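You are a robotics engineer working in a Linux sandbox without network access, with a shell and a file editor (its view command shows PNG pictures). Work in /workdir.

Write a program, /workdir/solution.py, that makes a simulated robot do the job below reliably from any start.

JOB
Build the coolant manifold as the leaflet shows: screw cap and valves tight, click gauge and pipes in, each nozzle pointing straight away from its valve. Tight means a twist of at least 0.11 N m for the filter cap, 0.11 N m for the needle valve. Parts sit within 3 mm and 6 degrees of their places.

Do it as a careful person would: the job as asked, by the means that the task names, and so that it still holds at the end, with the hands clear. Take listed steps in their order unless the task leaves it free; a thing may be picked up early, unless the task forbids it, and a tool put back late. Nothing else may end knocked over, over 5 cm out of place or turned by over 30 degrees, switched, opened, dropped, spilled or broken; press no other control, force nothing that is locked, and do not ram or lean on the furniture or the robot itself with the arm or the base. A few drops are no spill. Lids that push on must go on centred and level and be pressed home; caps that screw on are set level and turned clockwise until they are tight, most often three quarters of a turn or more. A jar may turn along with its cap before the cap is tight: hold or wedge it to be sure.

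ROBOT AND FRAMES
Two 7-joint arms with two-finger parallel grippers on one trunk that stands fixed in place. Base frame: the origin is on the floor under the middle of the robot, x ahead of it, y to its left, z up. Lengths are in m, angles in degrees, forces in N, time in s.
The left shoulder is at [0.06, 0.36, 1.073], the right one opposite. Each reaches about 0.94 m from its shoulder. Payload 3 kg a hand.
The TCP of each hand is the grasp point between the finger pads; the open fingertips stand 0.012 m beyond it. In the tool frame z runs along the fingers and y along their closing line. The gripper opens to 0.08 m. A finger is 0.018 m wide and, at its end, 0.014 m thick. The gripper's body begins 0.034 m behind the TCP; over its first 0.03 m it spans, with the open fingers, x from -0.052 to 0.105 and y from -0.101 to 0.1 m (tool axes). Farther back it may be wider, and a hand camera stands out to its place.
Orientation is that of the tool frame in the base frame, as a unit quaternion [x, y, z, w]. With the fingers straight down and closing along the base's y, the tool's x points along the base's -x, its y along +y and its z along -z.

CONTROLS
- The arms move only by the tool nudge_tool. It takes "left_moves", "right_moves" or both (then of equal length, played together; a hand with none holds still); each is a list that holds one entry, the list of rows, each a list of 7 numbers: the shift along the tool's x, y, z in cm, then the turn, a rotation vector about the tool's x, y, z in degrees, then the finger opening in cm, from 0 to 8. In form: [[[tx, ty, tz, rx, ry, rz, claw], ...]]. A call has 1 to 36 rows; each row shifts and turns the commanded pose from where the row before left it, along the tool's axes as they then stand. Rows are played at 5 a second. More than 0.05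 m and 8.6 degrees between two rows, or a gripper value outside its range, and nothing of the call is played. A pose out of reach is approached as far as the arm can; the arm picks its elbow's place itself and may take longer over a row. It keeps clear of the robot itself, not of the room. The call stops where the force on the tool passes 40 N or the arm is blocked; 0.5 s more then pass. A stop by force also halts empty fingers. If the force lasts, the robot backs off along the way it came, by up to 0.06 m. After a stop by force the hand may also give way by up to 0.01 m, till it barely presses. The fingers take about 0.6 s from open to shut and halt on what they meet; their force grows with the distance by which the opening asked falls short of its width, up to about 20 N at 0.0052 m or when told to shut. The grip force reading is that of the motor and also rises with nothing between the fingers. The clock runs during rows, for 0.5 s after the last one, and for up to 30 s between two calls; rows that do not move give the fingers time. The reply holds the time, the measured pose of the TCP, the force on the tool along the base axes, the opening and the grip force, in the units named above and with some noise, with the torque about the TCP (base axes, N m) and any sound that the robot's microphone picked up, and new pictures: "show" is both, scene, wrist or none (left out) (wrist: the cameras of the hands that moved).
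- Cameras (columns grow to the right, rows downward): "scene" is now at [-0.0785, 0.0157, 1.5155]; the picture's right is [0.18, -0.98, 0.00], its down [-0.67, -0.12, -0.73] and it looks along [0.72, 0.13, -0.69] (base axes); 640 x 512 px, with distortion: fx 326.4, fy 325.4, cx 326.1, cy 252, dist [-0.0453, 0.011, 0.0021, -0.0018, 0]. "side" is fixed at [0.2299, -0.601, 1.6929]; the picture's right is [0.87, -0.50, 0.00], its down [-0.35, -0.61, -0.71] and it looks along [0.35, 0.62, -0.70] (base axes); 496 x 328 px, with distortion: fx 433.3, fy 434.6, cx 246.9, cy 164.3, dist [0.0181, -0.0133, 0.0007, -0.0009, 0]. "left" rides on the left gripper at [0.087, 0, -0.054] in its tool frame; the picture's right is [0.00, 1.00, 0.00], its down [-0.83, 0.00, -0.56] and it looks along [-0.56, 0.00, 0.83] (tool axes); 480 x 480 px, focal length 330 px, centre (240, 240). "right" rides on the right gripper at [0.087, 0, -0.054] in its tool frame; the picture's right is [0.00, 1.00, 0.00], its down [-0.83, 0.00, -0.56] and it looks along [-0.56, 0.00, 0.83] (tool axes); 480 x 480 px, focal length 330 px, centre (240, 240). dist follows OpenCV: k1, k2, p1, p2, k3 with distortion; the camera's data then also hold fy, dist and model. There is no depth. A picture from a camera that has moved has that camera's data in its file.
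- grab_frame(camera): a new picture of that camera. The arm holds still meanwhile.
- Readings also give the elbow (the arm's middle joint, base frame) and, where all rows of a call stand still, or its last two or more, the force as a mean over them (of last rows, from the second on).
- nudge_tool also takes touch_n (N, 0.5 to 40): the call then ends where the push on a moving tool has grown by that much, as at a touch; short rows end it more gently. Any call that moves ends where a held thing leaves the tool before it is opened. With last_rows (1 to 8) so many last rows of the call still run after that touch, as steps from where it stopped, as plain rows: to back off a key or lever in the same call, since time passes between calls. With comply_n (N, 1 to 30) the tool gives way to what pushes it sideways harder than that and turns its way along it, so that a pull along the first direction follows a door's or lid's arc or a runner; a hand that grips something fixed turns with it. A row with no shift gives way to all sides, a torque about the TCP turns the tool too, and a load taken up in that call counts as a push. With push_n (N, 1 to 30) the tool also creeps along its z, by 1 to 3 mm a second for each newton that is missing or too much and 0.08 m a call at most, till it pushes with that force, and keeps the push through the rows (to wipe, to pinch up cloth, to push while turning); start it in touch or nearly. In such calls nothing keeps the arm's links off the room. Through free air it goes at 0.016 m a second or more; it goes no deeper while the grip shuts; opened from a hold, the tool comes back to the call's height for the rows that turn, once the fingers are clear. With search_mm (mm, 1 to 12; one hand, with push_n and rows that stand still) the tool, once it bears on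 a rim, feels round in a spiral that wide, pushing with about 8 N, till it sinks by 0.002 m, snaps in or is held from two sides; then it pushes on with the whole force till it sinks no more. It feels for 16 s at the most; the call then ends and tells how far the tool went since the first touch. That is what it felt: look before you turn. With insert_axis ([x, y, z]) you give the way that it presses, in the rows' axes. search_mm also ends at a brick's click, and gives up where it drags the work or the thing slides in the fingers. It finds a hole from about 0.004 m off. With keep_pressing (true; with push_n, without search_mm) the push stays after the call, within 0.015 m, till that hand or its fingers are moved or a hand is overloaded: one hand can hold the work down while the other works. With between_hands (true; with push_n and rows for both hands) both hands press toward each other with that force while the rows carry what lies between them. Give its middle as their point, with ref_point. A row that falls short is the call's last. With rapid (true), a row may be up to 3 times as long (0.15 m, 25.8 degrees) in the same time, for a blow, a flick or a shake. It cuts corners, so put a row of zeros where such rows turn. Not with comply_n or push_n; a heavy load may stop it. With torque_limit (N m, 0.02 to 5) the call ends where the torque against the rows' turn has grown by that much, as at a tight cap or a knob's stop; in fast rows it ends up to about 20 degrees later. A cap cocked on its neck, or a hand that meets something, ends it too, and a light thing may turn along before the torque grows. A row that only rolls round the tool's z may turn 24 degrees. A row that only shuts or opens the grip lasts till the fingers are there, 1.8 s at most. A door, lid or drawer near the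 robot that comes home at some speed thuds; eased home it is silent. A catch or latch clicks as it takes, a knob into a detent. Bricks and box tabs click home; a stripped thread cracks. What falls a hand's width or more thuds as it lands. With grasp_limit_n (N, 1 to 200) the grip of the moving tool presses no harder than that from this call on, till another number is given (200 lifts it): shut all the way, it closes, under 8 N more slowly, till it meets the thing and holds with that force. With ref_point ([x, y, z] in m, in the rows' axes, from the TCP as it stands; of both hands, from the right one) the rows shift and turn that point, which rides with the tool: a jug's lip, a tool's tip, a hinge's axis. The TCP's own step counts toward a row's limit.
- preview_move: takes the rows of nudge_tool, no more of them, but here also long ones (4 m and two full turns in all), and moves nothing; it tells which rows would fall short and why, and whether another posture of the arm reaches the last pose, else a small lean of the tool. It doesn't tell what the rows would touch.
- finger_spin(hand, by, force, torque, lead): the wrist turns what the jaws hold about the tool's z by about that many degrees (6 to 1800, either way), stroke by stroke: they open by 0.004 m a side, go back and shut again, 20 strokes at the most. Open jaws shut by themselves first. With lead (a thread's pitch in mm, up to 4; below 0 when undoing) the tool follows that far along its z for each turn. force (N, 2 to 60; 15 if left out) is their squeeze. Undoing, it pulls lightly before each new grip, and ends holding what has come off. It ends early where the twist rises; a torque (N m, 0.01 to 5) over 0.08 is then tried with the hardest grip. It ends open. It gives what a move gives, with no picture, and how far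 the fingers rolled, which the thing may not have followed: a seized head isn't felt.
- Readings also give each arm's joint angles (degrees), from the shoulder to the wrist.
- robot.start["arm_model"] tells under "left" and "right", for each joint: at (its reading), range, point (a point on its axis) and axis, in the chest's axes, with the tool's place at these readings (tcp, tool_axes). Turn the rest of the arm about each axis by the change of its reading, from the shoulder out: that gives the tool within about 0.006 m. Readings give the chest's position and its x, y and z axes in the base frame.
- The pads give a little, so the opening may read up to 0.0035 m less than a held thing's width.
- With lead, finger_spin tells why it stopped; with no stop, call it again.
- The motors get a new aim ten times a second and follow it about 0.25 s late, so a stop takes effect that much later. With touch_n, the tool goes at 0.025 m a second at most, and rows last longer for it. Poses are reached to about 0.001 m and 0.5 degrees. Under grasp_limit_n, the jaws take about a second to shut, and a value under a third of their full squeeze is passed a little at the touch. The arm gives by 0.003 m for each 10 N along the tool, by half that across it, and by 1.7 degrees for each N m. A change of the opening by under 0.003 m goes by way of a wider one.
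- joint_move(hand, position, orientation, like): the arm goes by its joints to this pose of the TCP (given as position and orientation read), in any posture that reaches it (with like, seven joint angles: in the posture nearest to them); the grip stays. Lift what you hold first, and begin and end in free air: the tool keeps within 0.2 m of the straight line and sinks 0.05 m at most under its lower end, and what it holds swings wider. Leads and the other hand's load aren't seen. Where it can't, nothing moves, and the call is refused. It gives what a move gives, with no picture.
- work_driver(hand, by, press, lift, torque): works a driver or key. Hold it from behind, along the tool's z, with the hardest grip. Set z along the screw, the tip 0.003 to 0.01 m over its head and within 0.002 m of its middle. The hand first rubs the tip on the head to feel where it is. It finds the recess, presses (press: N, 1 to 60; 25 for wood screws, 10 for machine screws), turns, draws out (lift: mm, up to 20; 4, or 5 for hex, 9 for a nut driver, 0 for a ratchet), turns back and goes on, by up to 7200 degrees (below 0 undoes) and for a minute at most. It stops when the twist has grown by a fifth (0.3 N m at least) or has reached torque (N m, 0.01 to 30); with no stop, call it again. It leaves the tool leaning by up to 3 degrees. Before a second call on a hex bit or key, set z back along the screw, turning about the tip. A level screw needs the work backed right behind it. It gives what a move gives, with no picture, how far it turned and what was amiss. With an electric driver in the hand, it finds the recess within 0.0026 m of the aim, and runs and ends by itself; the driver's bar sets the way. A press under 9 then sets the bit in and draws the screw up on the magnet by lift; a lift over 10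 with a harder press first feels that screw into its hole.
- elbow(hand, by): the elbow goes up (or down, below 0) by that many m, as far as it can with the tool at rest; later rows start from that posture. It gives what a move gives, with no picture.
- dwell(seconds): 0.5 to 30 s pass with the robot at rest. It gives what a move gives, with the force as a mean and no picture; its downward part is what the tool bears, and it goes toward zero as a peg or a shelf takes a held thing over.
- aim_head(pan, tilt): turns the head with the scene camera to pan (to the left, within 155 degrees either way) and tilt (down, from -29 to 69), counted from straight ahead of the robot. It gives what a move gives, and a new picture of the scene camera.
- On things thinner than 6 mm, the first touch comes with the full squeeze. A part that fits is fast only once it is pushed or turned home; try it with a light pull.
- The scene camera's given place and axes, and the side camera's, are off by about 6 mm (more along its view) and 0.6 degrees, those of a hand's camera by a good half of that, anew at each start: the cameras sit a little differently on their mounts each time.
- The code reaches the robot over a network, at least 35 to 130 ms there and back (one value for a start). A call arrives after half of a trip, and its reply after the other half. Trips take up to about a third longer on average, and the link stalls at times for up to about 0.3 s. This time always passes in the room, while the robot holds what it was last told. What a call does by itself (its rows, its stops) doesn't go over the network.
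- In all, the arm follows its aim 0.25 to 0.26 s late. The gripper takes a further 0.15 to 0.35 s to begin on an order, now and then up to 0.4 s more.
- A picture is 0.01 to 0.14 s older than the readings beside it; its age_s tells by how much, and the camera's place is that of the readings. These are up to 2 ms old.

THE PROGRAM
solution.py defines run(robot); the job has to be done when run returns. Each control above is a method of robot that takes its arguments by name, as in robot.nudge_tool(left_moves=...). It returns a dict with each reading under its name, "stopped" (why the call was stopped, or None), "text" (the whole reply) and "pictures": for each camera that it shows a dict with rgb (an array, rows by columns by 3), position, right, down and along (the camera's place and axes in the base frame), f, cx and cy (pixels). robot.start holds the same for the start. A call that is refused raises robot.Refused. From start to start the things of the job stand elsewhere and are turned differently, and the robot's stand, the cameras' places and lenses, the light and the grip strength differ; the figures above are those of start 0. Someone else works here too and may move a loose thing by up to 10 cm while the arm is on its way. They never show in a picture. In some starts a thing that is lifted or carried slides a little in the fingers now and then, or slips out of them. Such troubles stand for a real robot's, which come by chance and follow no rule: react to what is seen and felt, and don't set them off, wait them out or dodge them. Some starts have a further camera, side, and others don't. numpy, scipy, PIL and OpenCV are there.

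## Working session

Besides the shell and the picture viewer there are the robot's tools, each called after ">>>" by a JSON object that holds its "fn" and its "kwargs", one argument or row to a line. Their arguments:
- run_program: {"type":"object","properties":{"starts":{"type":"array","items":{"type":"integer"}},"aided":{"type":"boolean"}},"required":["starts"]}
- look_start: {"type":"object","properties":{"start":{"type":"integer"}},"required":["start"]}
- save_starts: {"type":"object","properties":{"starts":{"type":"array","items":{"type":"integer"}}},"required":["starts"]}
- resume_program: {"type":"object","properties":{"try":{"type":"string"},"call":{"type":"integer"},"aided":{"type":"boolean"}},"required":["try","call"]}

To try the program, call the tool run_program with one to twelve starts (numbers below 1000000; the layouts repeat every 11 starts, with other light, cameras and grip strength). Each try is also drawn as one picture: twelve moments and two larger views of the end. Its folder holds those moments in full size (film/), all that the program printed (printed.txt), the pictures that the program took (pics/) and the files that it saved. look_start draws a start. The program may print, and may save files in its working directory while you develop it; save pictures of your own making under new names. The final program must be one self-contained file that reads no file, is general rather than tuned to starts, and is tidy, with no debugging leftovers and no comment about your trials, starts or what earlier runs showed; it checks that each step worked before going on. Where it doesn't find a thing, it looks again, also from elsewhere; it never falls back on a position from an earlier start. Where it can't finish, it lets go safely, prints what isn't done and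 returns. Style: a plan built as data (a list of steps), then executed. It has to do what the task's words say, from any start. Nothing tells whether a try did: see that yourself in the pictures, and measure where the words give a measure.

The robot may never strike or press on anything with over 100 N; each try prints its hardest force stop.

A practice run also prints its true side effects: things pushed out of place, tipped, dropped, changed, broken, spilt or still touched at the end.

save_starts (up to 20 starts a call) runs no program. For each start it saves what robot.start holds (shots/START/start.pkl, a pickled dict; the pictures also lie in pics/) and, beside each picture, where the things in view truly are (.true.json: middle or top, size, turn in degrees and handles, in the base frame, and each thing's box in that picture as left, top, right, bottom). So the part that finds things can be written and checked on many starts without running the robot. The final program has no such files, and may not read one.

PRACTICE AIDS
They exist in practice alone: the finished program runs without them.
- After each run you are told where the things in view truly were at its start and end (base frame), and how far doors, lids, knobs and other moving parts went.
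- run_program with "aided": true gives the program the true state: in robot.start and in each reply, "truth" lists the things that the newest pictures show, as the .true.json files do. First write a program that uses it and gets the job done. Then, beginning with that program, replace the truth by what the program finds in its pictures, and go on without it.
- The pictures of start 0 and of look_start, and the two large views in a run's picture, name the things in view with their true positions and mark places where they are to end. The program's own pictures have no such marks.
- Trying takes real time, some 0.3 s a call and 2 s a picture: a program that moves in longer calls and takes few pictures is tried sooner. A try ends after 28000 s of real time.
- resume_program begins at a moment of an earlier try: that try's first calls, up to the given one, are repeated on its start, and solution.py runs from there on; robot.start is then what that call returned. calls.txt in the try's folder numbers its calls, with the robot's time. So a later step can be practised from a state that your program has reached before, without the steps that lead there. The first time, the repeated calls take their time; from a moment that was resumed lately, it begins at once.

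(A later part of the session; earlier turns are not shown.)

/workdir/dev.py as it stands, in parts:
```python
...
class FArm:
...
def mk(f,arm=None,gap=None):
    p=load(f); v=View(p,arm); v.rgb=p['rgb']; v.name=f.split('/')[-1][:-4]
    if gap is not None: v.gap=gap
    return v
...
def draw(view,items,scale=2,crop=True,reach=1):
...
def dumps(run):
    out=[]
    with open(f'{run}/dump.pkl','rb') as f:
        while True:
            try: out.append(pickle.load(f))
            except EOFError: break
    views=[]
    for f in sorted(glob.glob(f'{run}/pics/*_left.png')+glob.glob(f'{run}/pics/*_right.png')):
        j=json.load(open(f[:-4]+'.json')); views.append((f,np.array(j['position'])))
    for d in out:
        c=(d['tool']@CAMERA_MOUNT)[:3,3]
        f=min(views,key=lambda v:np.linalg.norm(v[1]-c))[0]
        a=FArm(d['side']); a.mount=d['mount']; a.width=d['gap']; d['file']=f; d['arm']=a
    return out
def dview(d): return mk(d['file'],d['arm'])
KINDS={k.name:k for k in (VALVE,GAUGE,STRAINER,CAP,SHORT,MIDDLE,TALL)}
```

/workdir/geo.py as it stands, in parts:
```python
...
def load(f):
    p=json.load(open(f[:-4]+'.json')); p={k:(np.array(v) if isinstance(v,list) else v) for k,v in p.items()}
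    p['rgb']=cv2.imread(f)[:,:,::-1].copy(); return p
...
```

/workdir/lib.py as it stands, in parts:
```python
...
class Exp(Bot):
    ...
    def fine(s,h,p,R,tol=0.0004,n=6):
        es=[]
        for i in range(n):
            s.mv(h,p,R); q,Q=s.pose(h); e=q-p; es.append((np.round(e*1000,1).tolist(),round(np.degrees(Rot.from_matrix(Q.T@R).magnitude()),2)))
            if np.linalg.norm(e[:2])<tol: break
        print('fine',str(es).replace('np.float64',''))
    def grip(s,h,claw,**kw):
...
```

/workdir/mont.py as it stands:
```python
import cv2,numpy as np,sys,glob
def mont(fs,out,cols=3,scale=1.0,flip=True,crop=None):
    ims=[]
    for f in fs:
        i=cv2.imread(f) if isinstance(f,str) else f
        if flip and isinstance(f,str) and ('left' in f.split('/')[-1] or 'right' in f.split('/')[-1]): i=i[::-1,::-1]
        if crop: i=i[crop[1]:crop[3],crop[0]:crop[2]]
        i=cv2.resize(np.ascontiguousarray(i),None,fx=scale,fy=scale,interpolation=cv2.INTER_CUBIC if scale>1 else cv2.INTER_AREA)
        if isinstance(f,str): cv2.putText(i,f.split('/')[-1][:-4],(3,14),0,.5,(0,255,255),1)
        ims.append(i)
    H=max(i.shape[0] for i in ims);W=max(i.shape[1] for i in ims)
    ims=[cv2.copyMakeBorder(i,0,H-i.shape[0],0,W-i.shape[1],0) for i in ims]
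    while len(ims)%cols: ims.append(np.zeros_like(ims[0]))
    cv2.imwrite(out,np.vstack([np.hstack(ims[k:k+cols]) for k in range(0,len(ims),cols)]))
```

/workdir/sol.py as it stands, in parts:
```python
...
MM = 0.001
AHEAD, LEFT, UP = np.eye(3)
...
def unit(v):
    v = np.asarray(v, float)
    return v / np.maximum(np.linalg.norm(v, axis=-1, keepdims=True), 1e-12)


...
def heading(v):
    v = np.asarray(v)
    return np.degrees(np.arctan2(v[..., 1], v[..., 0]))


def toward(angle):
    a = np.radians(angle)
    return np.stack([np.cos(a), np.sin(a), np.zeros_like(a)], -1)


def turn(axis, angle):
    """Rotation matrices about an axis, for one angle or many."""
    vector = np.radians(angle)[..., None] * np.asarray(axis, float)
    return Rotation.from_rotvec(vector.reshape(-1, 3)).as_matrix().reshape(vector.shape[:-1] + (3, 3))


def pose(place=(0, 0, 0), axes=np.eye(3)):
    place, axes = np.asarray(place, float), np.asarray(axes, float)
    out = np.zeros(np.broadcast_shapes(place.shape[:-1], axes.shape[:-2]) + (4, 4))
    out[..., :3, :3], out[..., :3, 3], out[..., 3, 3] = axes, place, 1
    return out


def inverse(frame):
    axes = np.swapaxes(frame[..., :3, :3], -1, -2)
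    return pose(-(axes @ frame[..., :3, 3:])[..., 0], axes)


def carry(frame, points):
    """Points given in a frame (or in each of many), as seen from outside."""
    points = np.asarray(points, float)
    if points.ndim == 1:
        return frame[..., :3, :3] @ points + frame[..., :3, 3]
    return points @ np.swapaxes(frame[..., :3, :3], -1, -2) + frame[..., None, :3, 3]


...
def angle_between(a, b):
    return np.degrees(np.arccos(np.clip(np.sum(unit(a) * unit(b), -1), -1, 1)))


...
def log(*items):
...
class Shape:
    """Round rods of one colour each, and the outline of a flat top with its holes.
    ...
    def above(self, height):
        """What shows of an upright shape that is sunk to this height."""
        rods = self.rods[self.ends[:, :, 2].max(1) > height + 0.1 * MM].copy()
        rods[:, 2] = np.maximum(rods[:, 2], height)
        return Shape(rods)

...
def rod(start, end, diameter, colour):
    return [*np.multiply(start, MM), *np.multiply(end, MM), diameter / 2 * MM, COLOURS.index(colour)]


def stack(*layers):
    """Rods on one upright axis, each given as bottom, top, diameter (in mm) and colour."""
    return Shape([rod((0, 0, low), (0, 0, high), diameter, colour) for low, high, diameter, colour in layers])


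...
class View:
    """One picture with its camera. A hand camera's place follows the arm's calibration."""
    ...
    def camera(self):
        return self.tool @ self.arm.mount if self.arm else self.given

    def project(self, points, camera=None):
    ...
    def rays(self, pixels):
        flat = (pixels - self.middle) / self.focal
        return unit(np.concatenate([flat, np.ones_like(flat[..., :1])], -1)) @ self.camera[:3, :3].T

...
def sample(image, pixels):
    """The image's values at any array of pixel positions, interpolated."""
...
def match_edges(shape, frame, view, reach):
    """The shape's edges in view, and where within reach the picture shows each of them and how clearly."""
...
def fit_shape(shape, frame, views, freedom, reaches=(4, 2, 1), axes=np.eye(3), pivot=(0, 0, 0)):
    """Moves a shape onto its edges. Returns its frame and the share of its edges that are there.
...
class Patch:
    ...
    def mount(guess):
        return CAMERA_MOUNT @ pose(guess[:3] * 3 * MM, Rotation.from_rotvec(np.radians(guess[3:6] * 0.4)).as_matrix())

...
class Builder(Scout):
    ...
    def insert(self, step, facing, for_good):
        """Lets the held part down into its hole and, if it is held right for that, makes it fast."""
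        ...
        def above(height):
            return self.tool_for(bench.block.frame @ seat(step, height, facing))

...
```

View /tmp/a.png

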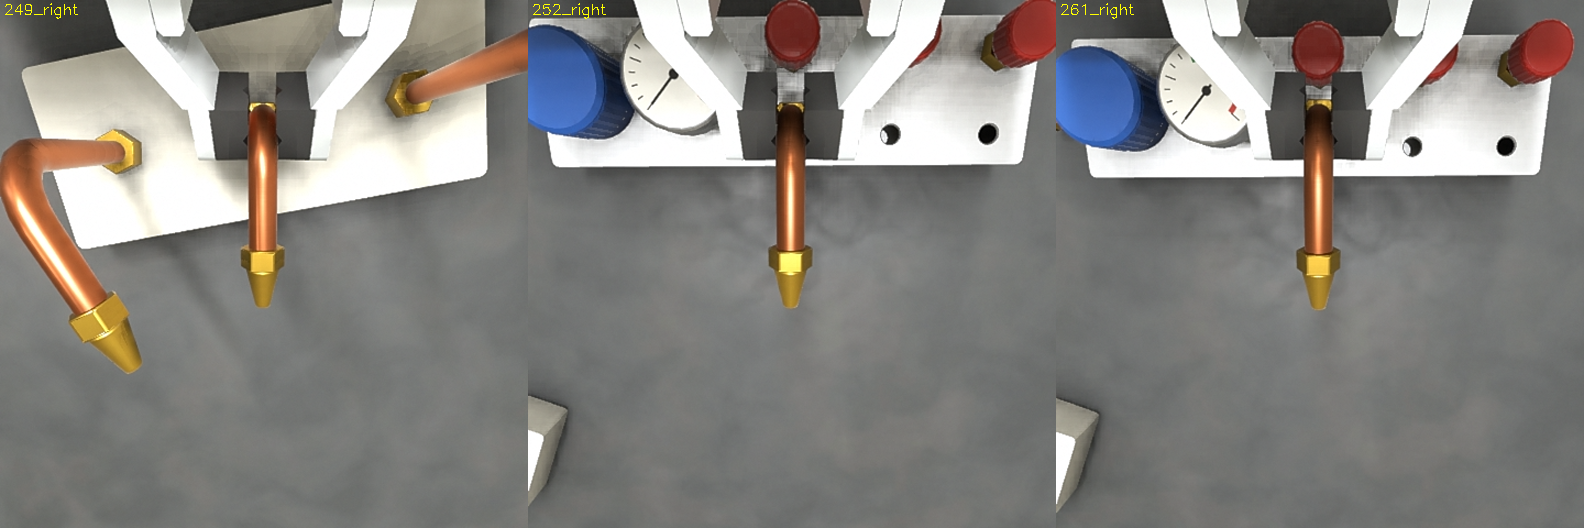

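```bash
cd /workdir; cat > /tmp/v1.py <<'EOF'
import sys; sys.path.insert(0,'/workdir')
from dev import *
D=dumps('/workdir/runs/010_start4')
ims=[]
for i in (3,4,6,7,16,17):
    d=D[i]; v=dview(d); F=v.tool@d['frame']; k=KINDS[d['kind']]
    im=draw(v,[(k.shape,F)],scale=3,crop=False)
    ims.append(im[150:780,460:980])
mont([ims[i] for i in (0,2,4,1,3,5)],'/tmp/a.png',3)
EOF
python3 /tmp/v1.py
```

```text
(no output)
```

View /tmp/a.png

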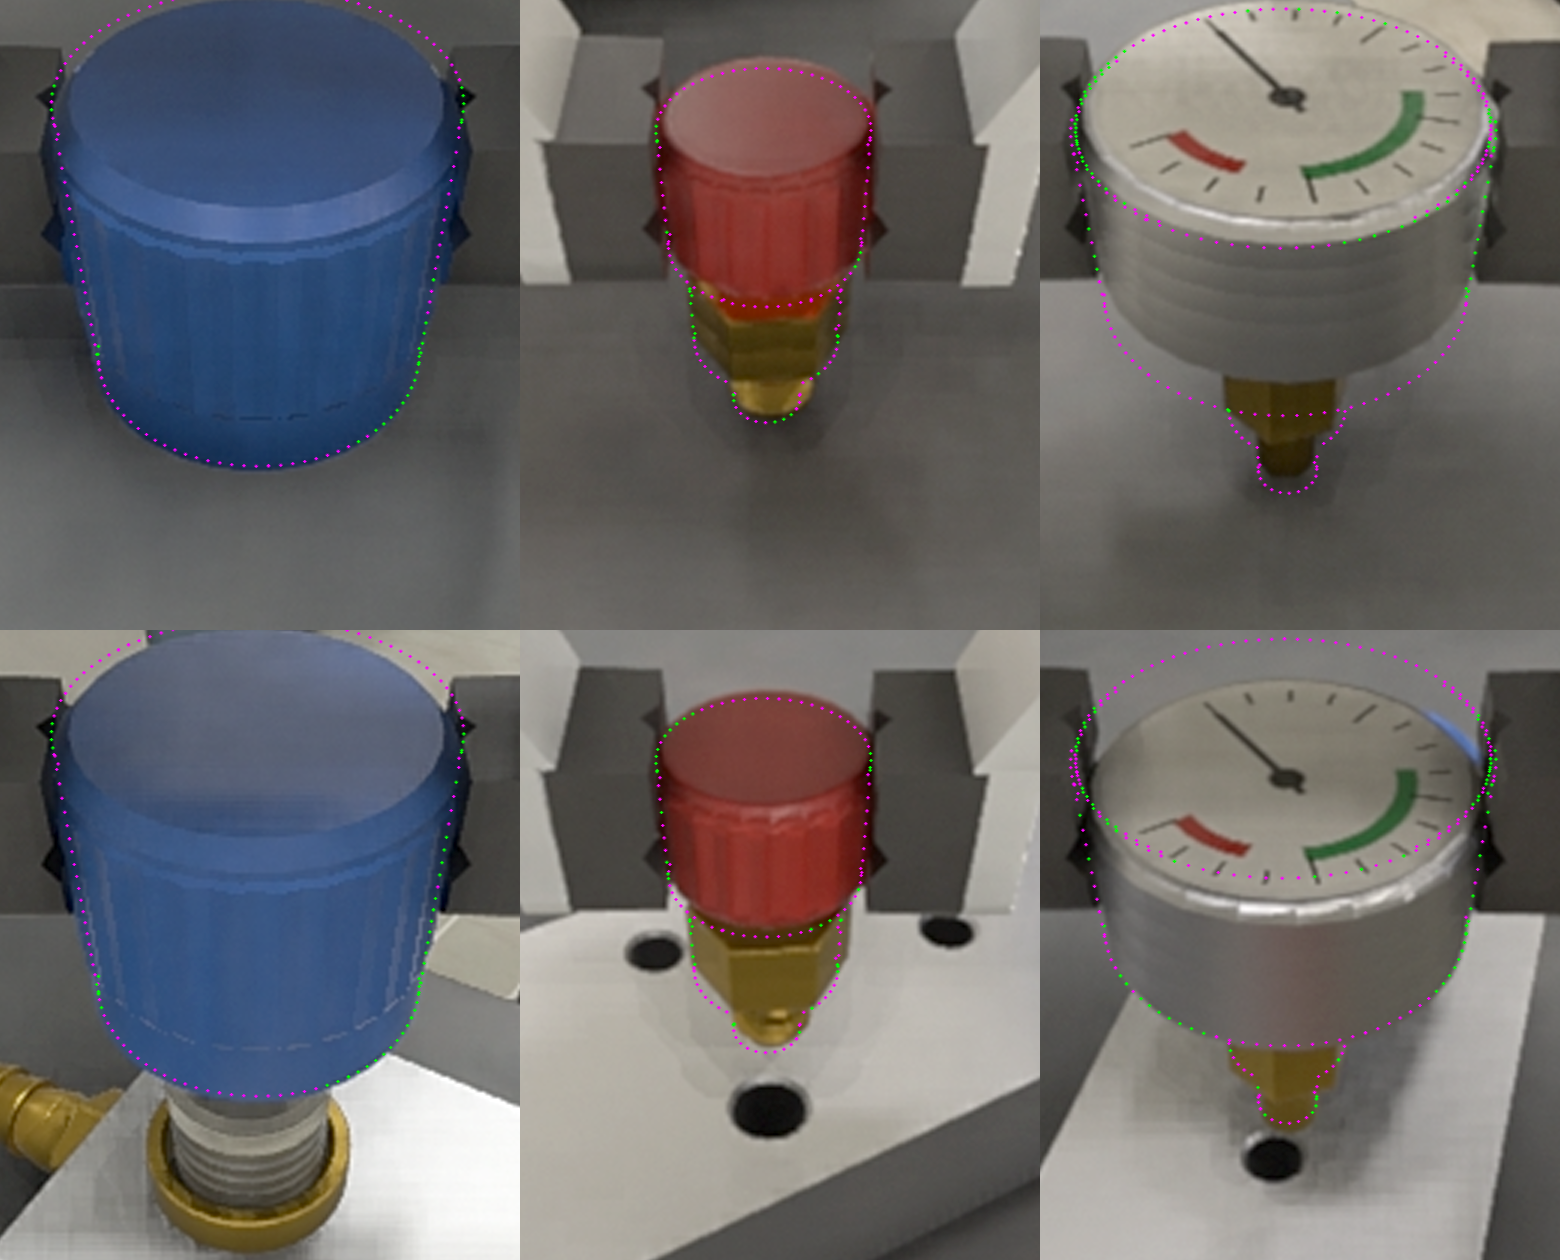

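```bash
cd /workdir; cat > /tmp/h1.py <<'EOF'
import sys; sys.path.insert(0,'/workdir')
from dev import *
ims=[]
T={'gauze strainer':(0.648,-0.119),'filter cap':(.607,-.240),'needle valve':(.773,.142),'pressure gauge':(.606,.436)}
D=dumps('/workdir/runs/010_start4')
for i in (0,3,6,16):
    d=D[i]; v=dview(d); F=v.tool@d['frame']; k=KINDS[d['kind']]
    print(d['kind'],F[:3,3].round(4),T[d['kind']])
    F=pose(F[:3,3]*[1,1,0]+UP*.74,turn(UP,heading(v.tool[:3,0])))
    rgb=cv2.GaussianBlur(np.log(v.rgb.astype(np.float32)+12),(0,0),.6)
    zs=np.arange(-2,56,.2); rs=np.arange(2,23,.2)
    out=[]
    for a in (np.arange(-80,81,5.),np.arange(110,251,5.)):
        sp=toward(a); H=np.zeros((len(zs),len(rs)))
        P=(sp[None,None]*rs[None,:,None,None]+UP*zs[:,None,None,None])*MM
        px=v.project(carry(F,P.reshape(-1,3))).reshape(len(zs),len(rs),len(a),2)
        t=np.gradient(px,axis=2); n=unit(t[...,::-1]*[-1,1])
        g=sample(rgb,px+.7*n)-sample(rgb,px-.7*n)
        H=np.sqrt(np.linalg.norm(g,axis=-1)).mean(2)
        top=(H==ndimage.maximum_filter(H,5))
        I=np.argwhere(top); I=I[np.argsort(-H[top])[:9]]
        print('  ',[(round(zs[a],1),round(2*rs[b],1),round(float(H[a,b]),2)) for a,b in I])
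        out.append(cv2.resize(np.uint8(255*(H/H.max())**2)[::-1],None,fx=1.8,fy=1.8))
    ims.append(cv2.cvtColor(np.hstack(out),cv2.COLOR_GRAY2BGR))
mont(ims,'/tmp/a.png',4)
EOF
python3 /tmp/h1.py | sed 's/np.float64//g'
```

```text
gauze strainer [ 0.6465 -0.1182  0.7403] (0.648, -0.119)
   [((7.6), (21.6), 0.86), ((3.0), (22.4), 0.8), ((6.6), (22.4), 0.7), ((5.8), (21.6), 0.7), ((2.4), (16.0), 0.67), ((3.2), (15.2), 0.67), ((1.6), (14.8), 0.67), ((41.4), (18.4), 0.64), ((43.4), (22.8), 0.63)]
   [((33.4), (4.0), 0.52), ((27.0), (4.4), 0.51), ((30.4), (4.0), 0.49), ((30.4), (11.2), 0.47), ((31.0), (10.0), 0.46), ((28.4), (15.6), 0.45), ((28.0), (17.2), 0.45), ((23.6), (4.0), 0.45), ((27.8), (18.8), 0.45)]
filter cap [ 0.6074 -0.2397  0.7403] (0.607, -0.24)
   [((-0.2), (38.8), 0.67), ((29.8), (39.2), 0.57), ((31.6), (34.8), 0.47), ((28.6), (41.2), 0.46), ((16.0), (4.0), 0.46), ((33.0), (38.4), 0.42), ((33.4), (39.6), 0.42), ((16.0), (6.8), 0.39), ((27.0), (35.2), 0.39)]
   [((31.6), (35.2), 0.53), ((13.4), (4.0), 0.52), ((11.0), (4.0), 0.46), ((39.4), (4.0), 0.46), ((10.6), (11.6), 0.42), ((18.0), (4.0), 0.41), ((8.8), (16.0), 0.4), ((8.0), (18.4), 0.4), ((35.0), (22.0), 0.38)]
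needle valve [0.772  0.1421 0.7389] (0.773, 0.142)
   [((36.8), (19.2), 0.75), ((-0.0), (8.0), 0.69), ((-1.2), (5.6), 0.69), ((1.6), (10.8), 0.67), ((54.6), (5.6), 0.63), ((23.2), (20.0), 0.62), ((7.4), (12.8), 0.62), ((17.8), (14.8), 0.57), ((19.0), (17.2), 0.57)]
   [((53.0), (4.0), 0.65), ((37.6), (17.2), 0.55), ((41.2), (4.4), 0.54), ((-1.8), (8.8), 0.49), ((35.8), (22.8), 0.49), ((9.6), (5.6), 0.49), ((10.2), (4.4), 0.49), ((6.4), (13.2), 0.48), ((21.0), (27.6), 0.48)]
pressure gauge [0.605  0.4373 0.739 ] (0.606, 0.436)
   [((2.2), (7.6), 0.81), ((17.2), (4.0), 0.65), ((52.2), (22.8), 0.62), ((12.2), (13.2), 0.62), ((54.8), (4.0), 0.59), ((53.0), (4.8), 0.57), ((37.4), (4.0), 0.57), ((14.6), (15.2), 0.56), ((49.6), (17.2), 0.55)]
   [((50.8), (4.0), 0.67), ((14.0), (4.0), 0.66), ((52.4), (4.8), 0.63), ((35.0), (4.0), 0.59), ((0.2), (8.8), 0.56), ((8.2), (16.8), 0.5), ((8.8), (14.4), 0.49), ((40.2), (18.4), 0.49), ((9.6), (13.2), 0.49)]
```

```bash
cd /workdir; cat > /tmp/c1.py <<'EOF'
import sys; sys.path.insert(0,'/workdir')
from dev import *
for L in (0,1,4,6,15):
    s=pickle.load(open(f'shots/{L}/start.pkl','rb'))
    for k in('left','right'):
        T=pose(s[k+'_position'],Rotation.from_quat(s[k+'_orientation']).as_matrix())
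        v=View(s['pictures'][k]); E=inverse(T)@v.tool
        print(L,k,(E[:3,3]*1000).round(2),np.degrees(Rotation.from_matrix(E[:3,:3]).as_rotvec()).round(2), s['pictures'][k]['position'], s[k+'_orientation'])
print(s['pictures']['left'].keys())
EOF
python3 /tmp/c1.py; cat runs/010_start4/pics/135_left.json
```

```text
0 left [-0.21  0.39  1.18] [ 0.01 -0.02 -0.05] [0.4119 0.3741 1.0813] [0.001, 1.0, 0.0, 0.0]
0 right [-0.61 -0.31 -0.71] [ 0.03 -0.    0.06] [ 0.3226 -0.5931  1.0906] [0.0, 1.0, 0.0, 0.0]
1 left [-0.05 -0.13  1.08] [-0.07  0.05  0.06] [0.3696 0.3762 1.1344] [0.0, 1.0, 0.0, 0.0]
1 right [-0.36  0.04 -0.73] [-0.07  0.05  0.02] [ 0.3587 -0.5268  1.0564] [0.0, 1.0, 0.0, 0.0]
4 left [-0.12  0.19  1.24] [0.03 0.09 0.05] [0.3287 0.3021 1.0584] [0.0, 1.0, 0.0, 0.0]
4 right [ 0.07  0.22 -0.38] [0.02 0.08 0.04] [ 0.4881 -0.1985  1.1175] [0.0, 1.0, 0.0, 0.0]
6 left [-0.13 -0.42  0.81] [-0.11  0.07  0.01] [0.44   0.4378 1.0829] [0.0, 1.0, 0.0, 0.0]
6 right [-0.14 -0.44  0.  ] [-0.11  0.07  0.03] [ 0.5307 -0.1067  1.1027] [0.0, 1.0, 0.0, 0.0]
15 left [-0.29 -0.36  1.18] [-0.08  0.12 -0.09] [0.4476 0.3066 1.1342] [0.001, 1.0, 0.0, 0.0]
15 right [-0.3  -0.14 -0.54] [-0.08  0.1   0.01] [ 0.3171 -0.6012  1.0442] [0.0, 1.0, 0.0, 0.0]
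dict_keys(['position', 'right', 'down', 'along', 'f', 'cx', 'cy', 'age_s', 'rgb'])
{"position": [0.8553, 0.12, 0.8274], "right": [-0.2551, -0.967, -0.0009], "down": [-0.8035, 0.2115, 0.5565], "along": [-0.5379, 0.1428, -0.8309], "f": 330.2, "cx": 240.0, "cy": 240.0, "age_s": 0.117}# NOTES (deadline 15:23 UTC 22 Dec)
```

```bash
cd /workdir; cat > /tmp/opt.py <<'EOF'
import sys; sys.path.insert(0,'/workdir')
from dev import *
import os
def hand_files(run): return sorted(glob.glob(f'{run}/pics/*_left.png')+glob.glob(f'{run}/pics/*_right.png'))
def groups(name):
    G=[]
    for run in ('/workdir/runs/010_start4','/workdir/runs/010_start6'):
        F=hand_files(run)
        for d in dumps(run):
            if d['kind']==name and d['tag']=='closed':
                i=F.index(d['file']); v=dview(d); fr=v.tool@d['frame']; fr=pose([*fr[:2,3],.74])
                a=FArm(d['side']); a.mount=d['mount']
                G.append([[mk(F[i-2],a,.08),mk(F[i-1],a,d['gap']+.015),v],fr])
    return G
def score(shape,G):
    t=[]
    for views,fr in G:
        for v in views:
            P,px,n,c=match_edges(shape,fr,v,1.0*MM); m=np.sum((v.project(carry(fr,P))-px)*n,1)
            s=max(.7,.3*MM*330/np.linalg.norm(v.camera[:3,3]-fr[:3,3]))
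            t.append(np.sum(c*np.exp(-(m/s)**2))/(len(c)+4))
    return np.mean(t)
M={'needle valve':(lambda p:stack((0,p[0],p[1],'brass'),(p[0],p[2],p[3],'brass'),(p[2],p[4],7,'steel'),(p[4],p[5],p[6],'red'),(p[5],p[7],p[8],'red')),[10,8,18,16.8,23.4,35.6,20.6,36.6,18.6]),
 'pressure gauge':(lambda p:stack((0,p[7],p[8],'brass'),(p[7],p[0],p[1],'brass'),(p[0],p[2],p[3],'brass'),(p[2],p[4],p[5],'steel'),(p[4],p[6],p[9],'white')),[12,7.8,35,14.8,51,40,52,1.2,5.6,38]),
 'gauze strainer':(lambda p:stack((0,p[0],p[1],'white'),(p[0],p[2],p[3],'steel'),(p[2],p[4],p[5],'white'),(p[4],p[6],p[7],'white')),[3.4,22.4,42,21.6,46.5,22.4,48,19.6]),
 'filter cap':(lambda p:stack((0,p[0],p[1],'blue'),(p[0],p[2],p[3],'blue'),(p[2],p[4],p[5],'blue')),[5,38.8,29.4,40,31.6,35.2])}
for name in sys.argv[1:]:
    f,p=M[name]; p=np.array(p,float); G=groups(name)
    for it in range(3):
        for g in G: g[1]=fit_shape(f(p),g[1],g[0],[3,3,0,0,0,0],(2,1,1,.7))[0]
        best=score(f(p),G)
        for j in range(len(p)):
            for st in (1.2,.5,.2) if it==0 else (.4,.2):
                for sg in(1,-1):
                    q=p.copy(); q[j]+=sg*st
                    sh=f(q)
                    if (sh.ends[:,1,2]-sh.ends[:,0,2]).min()<.3*MM: continue
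                    s=score(sh,G)
                    if s>best+.0005: best,p=s,q; break
        print(name,it,round(best,3),'old',round(score(KINDS[name].shape,G),3),p.round(1).tolist(),flush=True)
    print([g[1][:2,3].round(4).tolist() for g in G])
    views,fr=G[0]
    mont([draw(v,[(f(p),fr)],scale=s) for v,s in zip(views,(7,4,3))],f'/tmp/o_{name[:3]}.png',3)
EOF
(python3 /tmp/opt.py "needle valve" "filter cap" > /tmp/o1.txt &  python3 /tmp/opt.py "pressure gauge" "gauze strainer" > /tmp/o2.txt; wait); cat /tmp/o1.txt /tmp/o2.txt; python3 -c "
import sys; sys.path.insert(0,'/workdir')
from mont import *
mont(['/tmp/o_nee.png','/tmp/o_fil.png','/tmp/o_pre.png','/tmp/o_gau.png'],'/tmp/a.png',2,.62)"
```

```text
needle valve 0 0.356 old 0.245 [11.2, 9.9, 19.4, 16.8, 23.4, 36.1, 21.1, 36.8, 18.6]
needle valve 1 0.416 old 0.252 [11.2, 9.9, 19.2, 16.8, 23.6, 36.1, 21.5, 36.8, 19.0]
needle valve 2 0.46 old 0.266 [11.4, 9.9, 19.2, 16.8, 24.0, 35.9, 21.7, 36.8, 18.8]
[[0.7722, 0.1423], [0.7878, 0.2757], [0.8469, 0.3134], [0.6264, 0.0761], [0.6469, 0.3483]]
filter cap 0 0.527 old 0.324 [6.9, 38.6, 29.4, 39.8, 31.6, 35.0]
filter cap 1 0.539 old 0.34 [6.9, 38.6, 29.6, 39.6, 31.6, 35.0]
filter cap 2 0.545 old 0.347 [7.3, 38.6, 29.6, 39.6, 31.6, 35.0]
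[[0.6073, -0.2394], [0.6758, -0.2115]]
pressure gauge 0 0.365 old 0.244 [13.2, 6.1, 35.0, 15.5, 50.0, 40.0, 51.5, 1.9, 4.9, 38.2]
pressure gauge 1 0.37 old 0.242 [13.4, 6.1, 35.0, 15.5, 50.4, 39.6, 51.5, 1.9, 4.9, 38.2]
pressure gauge 2 0.38 old 0.253 [13.8, 6.1, 35.0, 15.5, 50.4, 39.6, 51.5, 1.9, 4.9, 38.2]
[[0.6045, 0.437]]
gauze strainer 0 0.533 old 0.268 [4.6, 20.5, 42.0, 22.3, 46.5, 22.4, 47.8, 19.6]
gauze strainer 1 0.573 old 0.281 [4.4, 20.9, 42.2, 22.3, 46.5, 22.4, 47.8, 19.6]
gauze strainer 2 0.58 old 0.283 [4.8, 20.9, 42.2, 22.3, 46.5, 22.4, 47.8, 19.6]
[[0.6473, -0.1192], [0.8001, 0.1109]]
```

View /tmp/a.png

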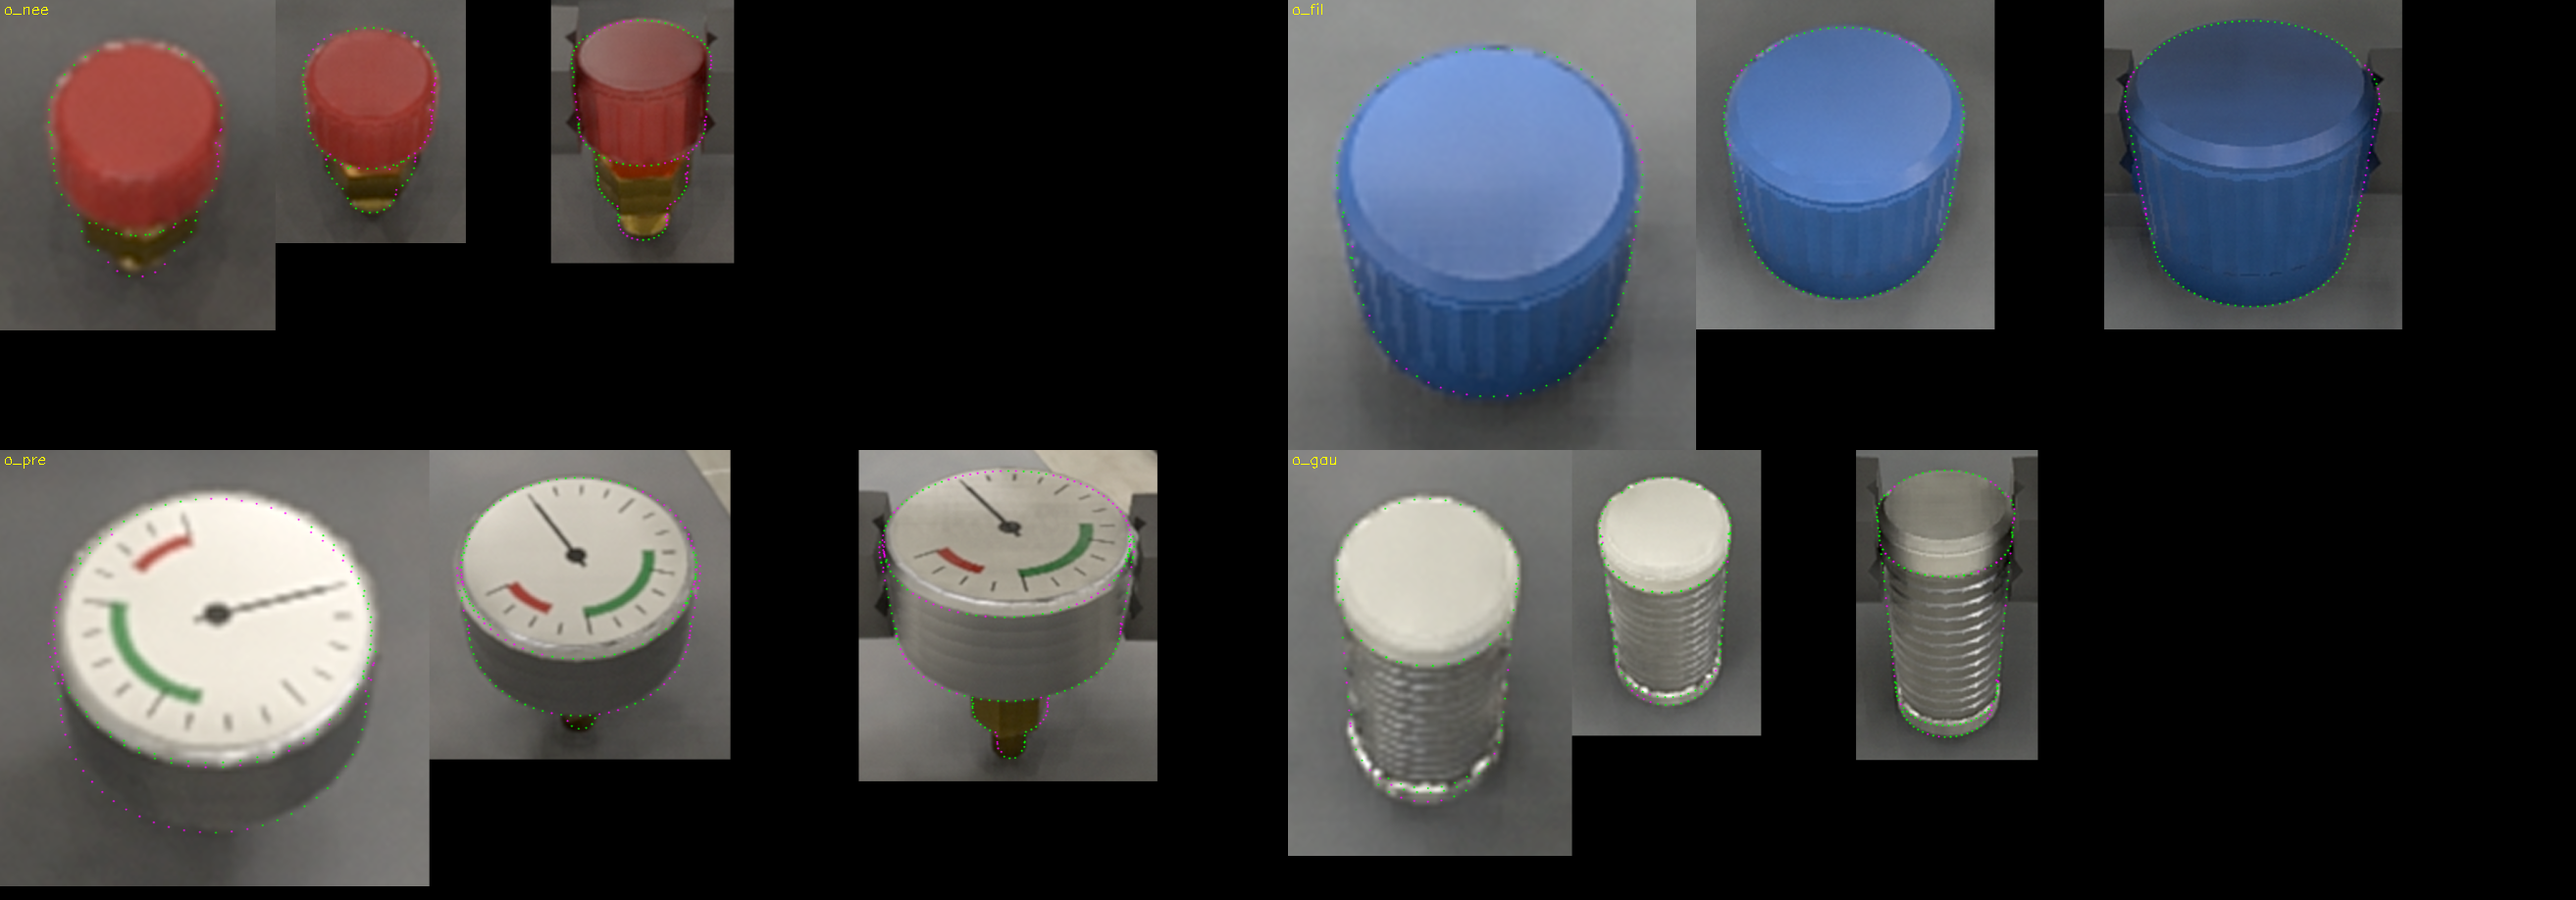

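```bash
cd /workdir; cat > /tmp/opt2.py <<'EOF'
import sys; sys.path.insert(0,'/workdir')
from dev import *
sys.argv=sys.argv[:1]
exec(open('/tmp/opt.py').read().split("M={")[0].split("import os")[1])
def ps(h,p):
    arm,bend=h-p[0],p[1]
    way=[(0,0,p[3])]+[(bend*(1-math.cos(a)),0,arm-bend*(1-math.sin(a))) for a in np.radians(np.linspace(0,90,6))]+[(p[5],0,arm)]
    return (stack((0,p[2],7.6,'copper'),(p[2],p[3],p[4],'brass'))+Shape([rod(a,b,p[6],'copper') for a,b in zip(way,way[1:])])
      +Shape([rod((p[5],0,arm),(p[7],0,arm),p[8],'brass'),rod((p[7],0,arm),(p[9],0,arm),p[10],'brass'),rod((p[9],0,arm),(p[11],0,arm),p[12],'brass')])).above(.020)
run='/workdir/runs/010_start4'; F=hand_files(run); D=dumps(run)
d=[d for d in D if 'short' in d['kind']][0]; i=F.index(d['file'])
a=FArm('right'); a.mount=d['mount']; l=FArm('left'); l.mount=[x for x in D if x['side']=='left'][0]['mount']
print([f[-13:] for f in F[:20]])
close=[mk(f,a if 'right' in f else l,.08) for f in F[14:16]]
near=[mk(F[i-2],a,.08),mk(F[i-1],a,.022)]
def fr(x,y,yaw): return pose([x,y,.746],turn(UP,yaw))
G=[[close+near+[dview(d)],fr(.8145,-.1635,-34),76],[close+near,fr(.7915,-.2145,-9),100],[close+near,fr(.8365,-.1145,-24),126]]
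p=np.array([6,17,20,29,12.8,38,8,44,11,48.5,7,53.5,5.2])
sc=lambda p:np.mean([score(ps(g[2],p),[g[:2]]) for g in G])
for it in range(3):
    for g in G: g[1]=fit_shape(ps(g[2],p),g[1],g[0],[3,3,.3,1,1,4],(3,2,1,.7))[0]
    best=sc(p)
    for j in range(len(p)):
        for st in (1.2,.5,.2) if it==0 else (.6,.2):
            for sg in(1,-1):
                q=p.copy(); q[j]+=sg*st; s=sc(q)
                if s>best+.0005: best,p=s,q; break
    print(it,round(best,3),p.round(1).tolist(),flush=True)
for g in G: print(g[1][:3,3].round(4),heading(g[1][:3,0]).round(1),angle_between(g[1][:3,2],UP).round(1))
mont([draw(v,[(ps(g[2],p),g[1]) for g in G],scale=s) for v,s in zip(close+near,(3,3,2.2,1.5))],'/tmp/a.png',2)
v=dview(D[20])
for px in [(198,158),(205,105),(135,30),(98,0),(150,0),(180,30),(217,72),(248,72)]:
    r=v.rays(np.array([479.-px[0]/1.1,479.-px[1]/1.1]))@v.tool[:3,:3]; e=v.arm.mount[:3,3]
    print(px,[((e+r*(x-e[0])/r[0])*1000).round(1).tolist() for x in(.009,-.009)],v.gap)
EOF
python3 /tmp/opt2.py
```

```text
['/000_left.png', '000_right.png', '/007_left.png', '/009_left.png', '/012_left.png', '/014_left.png', '018_right.png', '021_right.png', '024_right.png', '026_right.png', '029_right.png', '/034_left.png', '/036_left.png', '/039_left.png', '/042_left.png', '/044_left.png', '/047_left.png', '/067_left.png', '/069_left.png', '/072_left.png']
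0 0.413 [5.7, 18.2, 21.0, 30.9, 13.3, 38.0, 7.3, 43.7, 11.0, 50.4, 7.0, 53.5, 5.2]
1 0.459 [5.5, 18.2, 21.0, 30.9, 13.3, 38.0, 7.3, 43.5, 11.2, 50.2, 7.0, 53.5, 5.4]
2 0.47 [5.5, 18.4, 21.0, 30.9, 13.3, 38.0, 7.3, 43.5, 11.2, 50.2, 7.0, 53.5, 5.4]
[ 0.814  -0.1644  0.7461] -34.5 0.1
[ 0.792  -0.2146  0.7466] -9.8 0.1
[ 0.837  -0.1143  0.7464] -25.1 0.3
(198, 158) [[9.0, 17.9, 9.9], [-9.0, 21.9, 24.8]] 0.0072
(205, 105) [[9.0, 13.8, -5.9], [-9.0, 16.9, 5.4]] 0.0072
(135, 30) [[9.0, 25.8, -22.4], [-9.0, 31.5, -14.8]] 0.0072
(98, 0) [[9.0, 31.3, -27.6], [-9.0, 38.3, -21.2]] 0.0072
(150, 0) [[9.0, 21.4, -27.6], [-9.0, 26.2, -21.1]] 0.0072
(180, 30) [[9.0, 16.7, -22.3], [-9.0, 20.4, -14.7]] 0.0072
(217, 72) [[9.0, 10.1, -13.8], [-9.0, 12.3, -4.3]] 0.0072
(248, 72) [[9.0, 3.2, -13.7], [-9.0, 3.9, -4.2]] 0.0072
```

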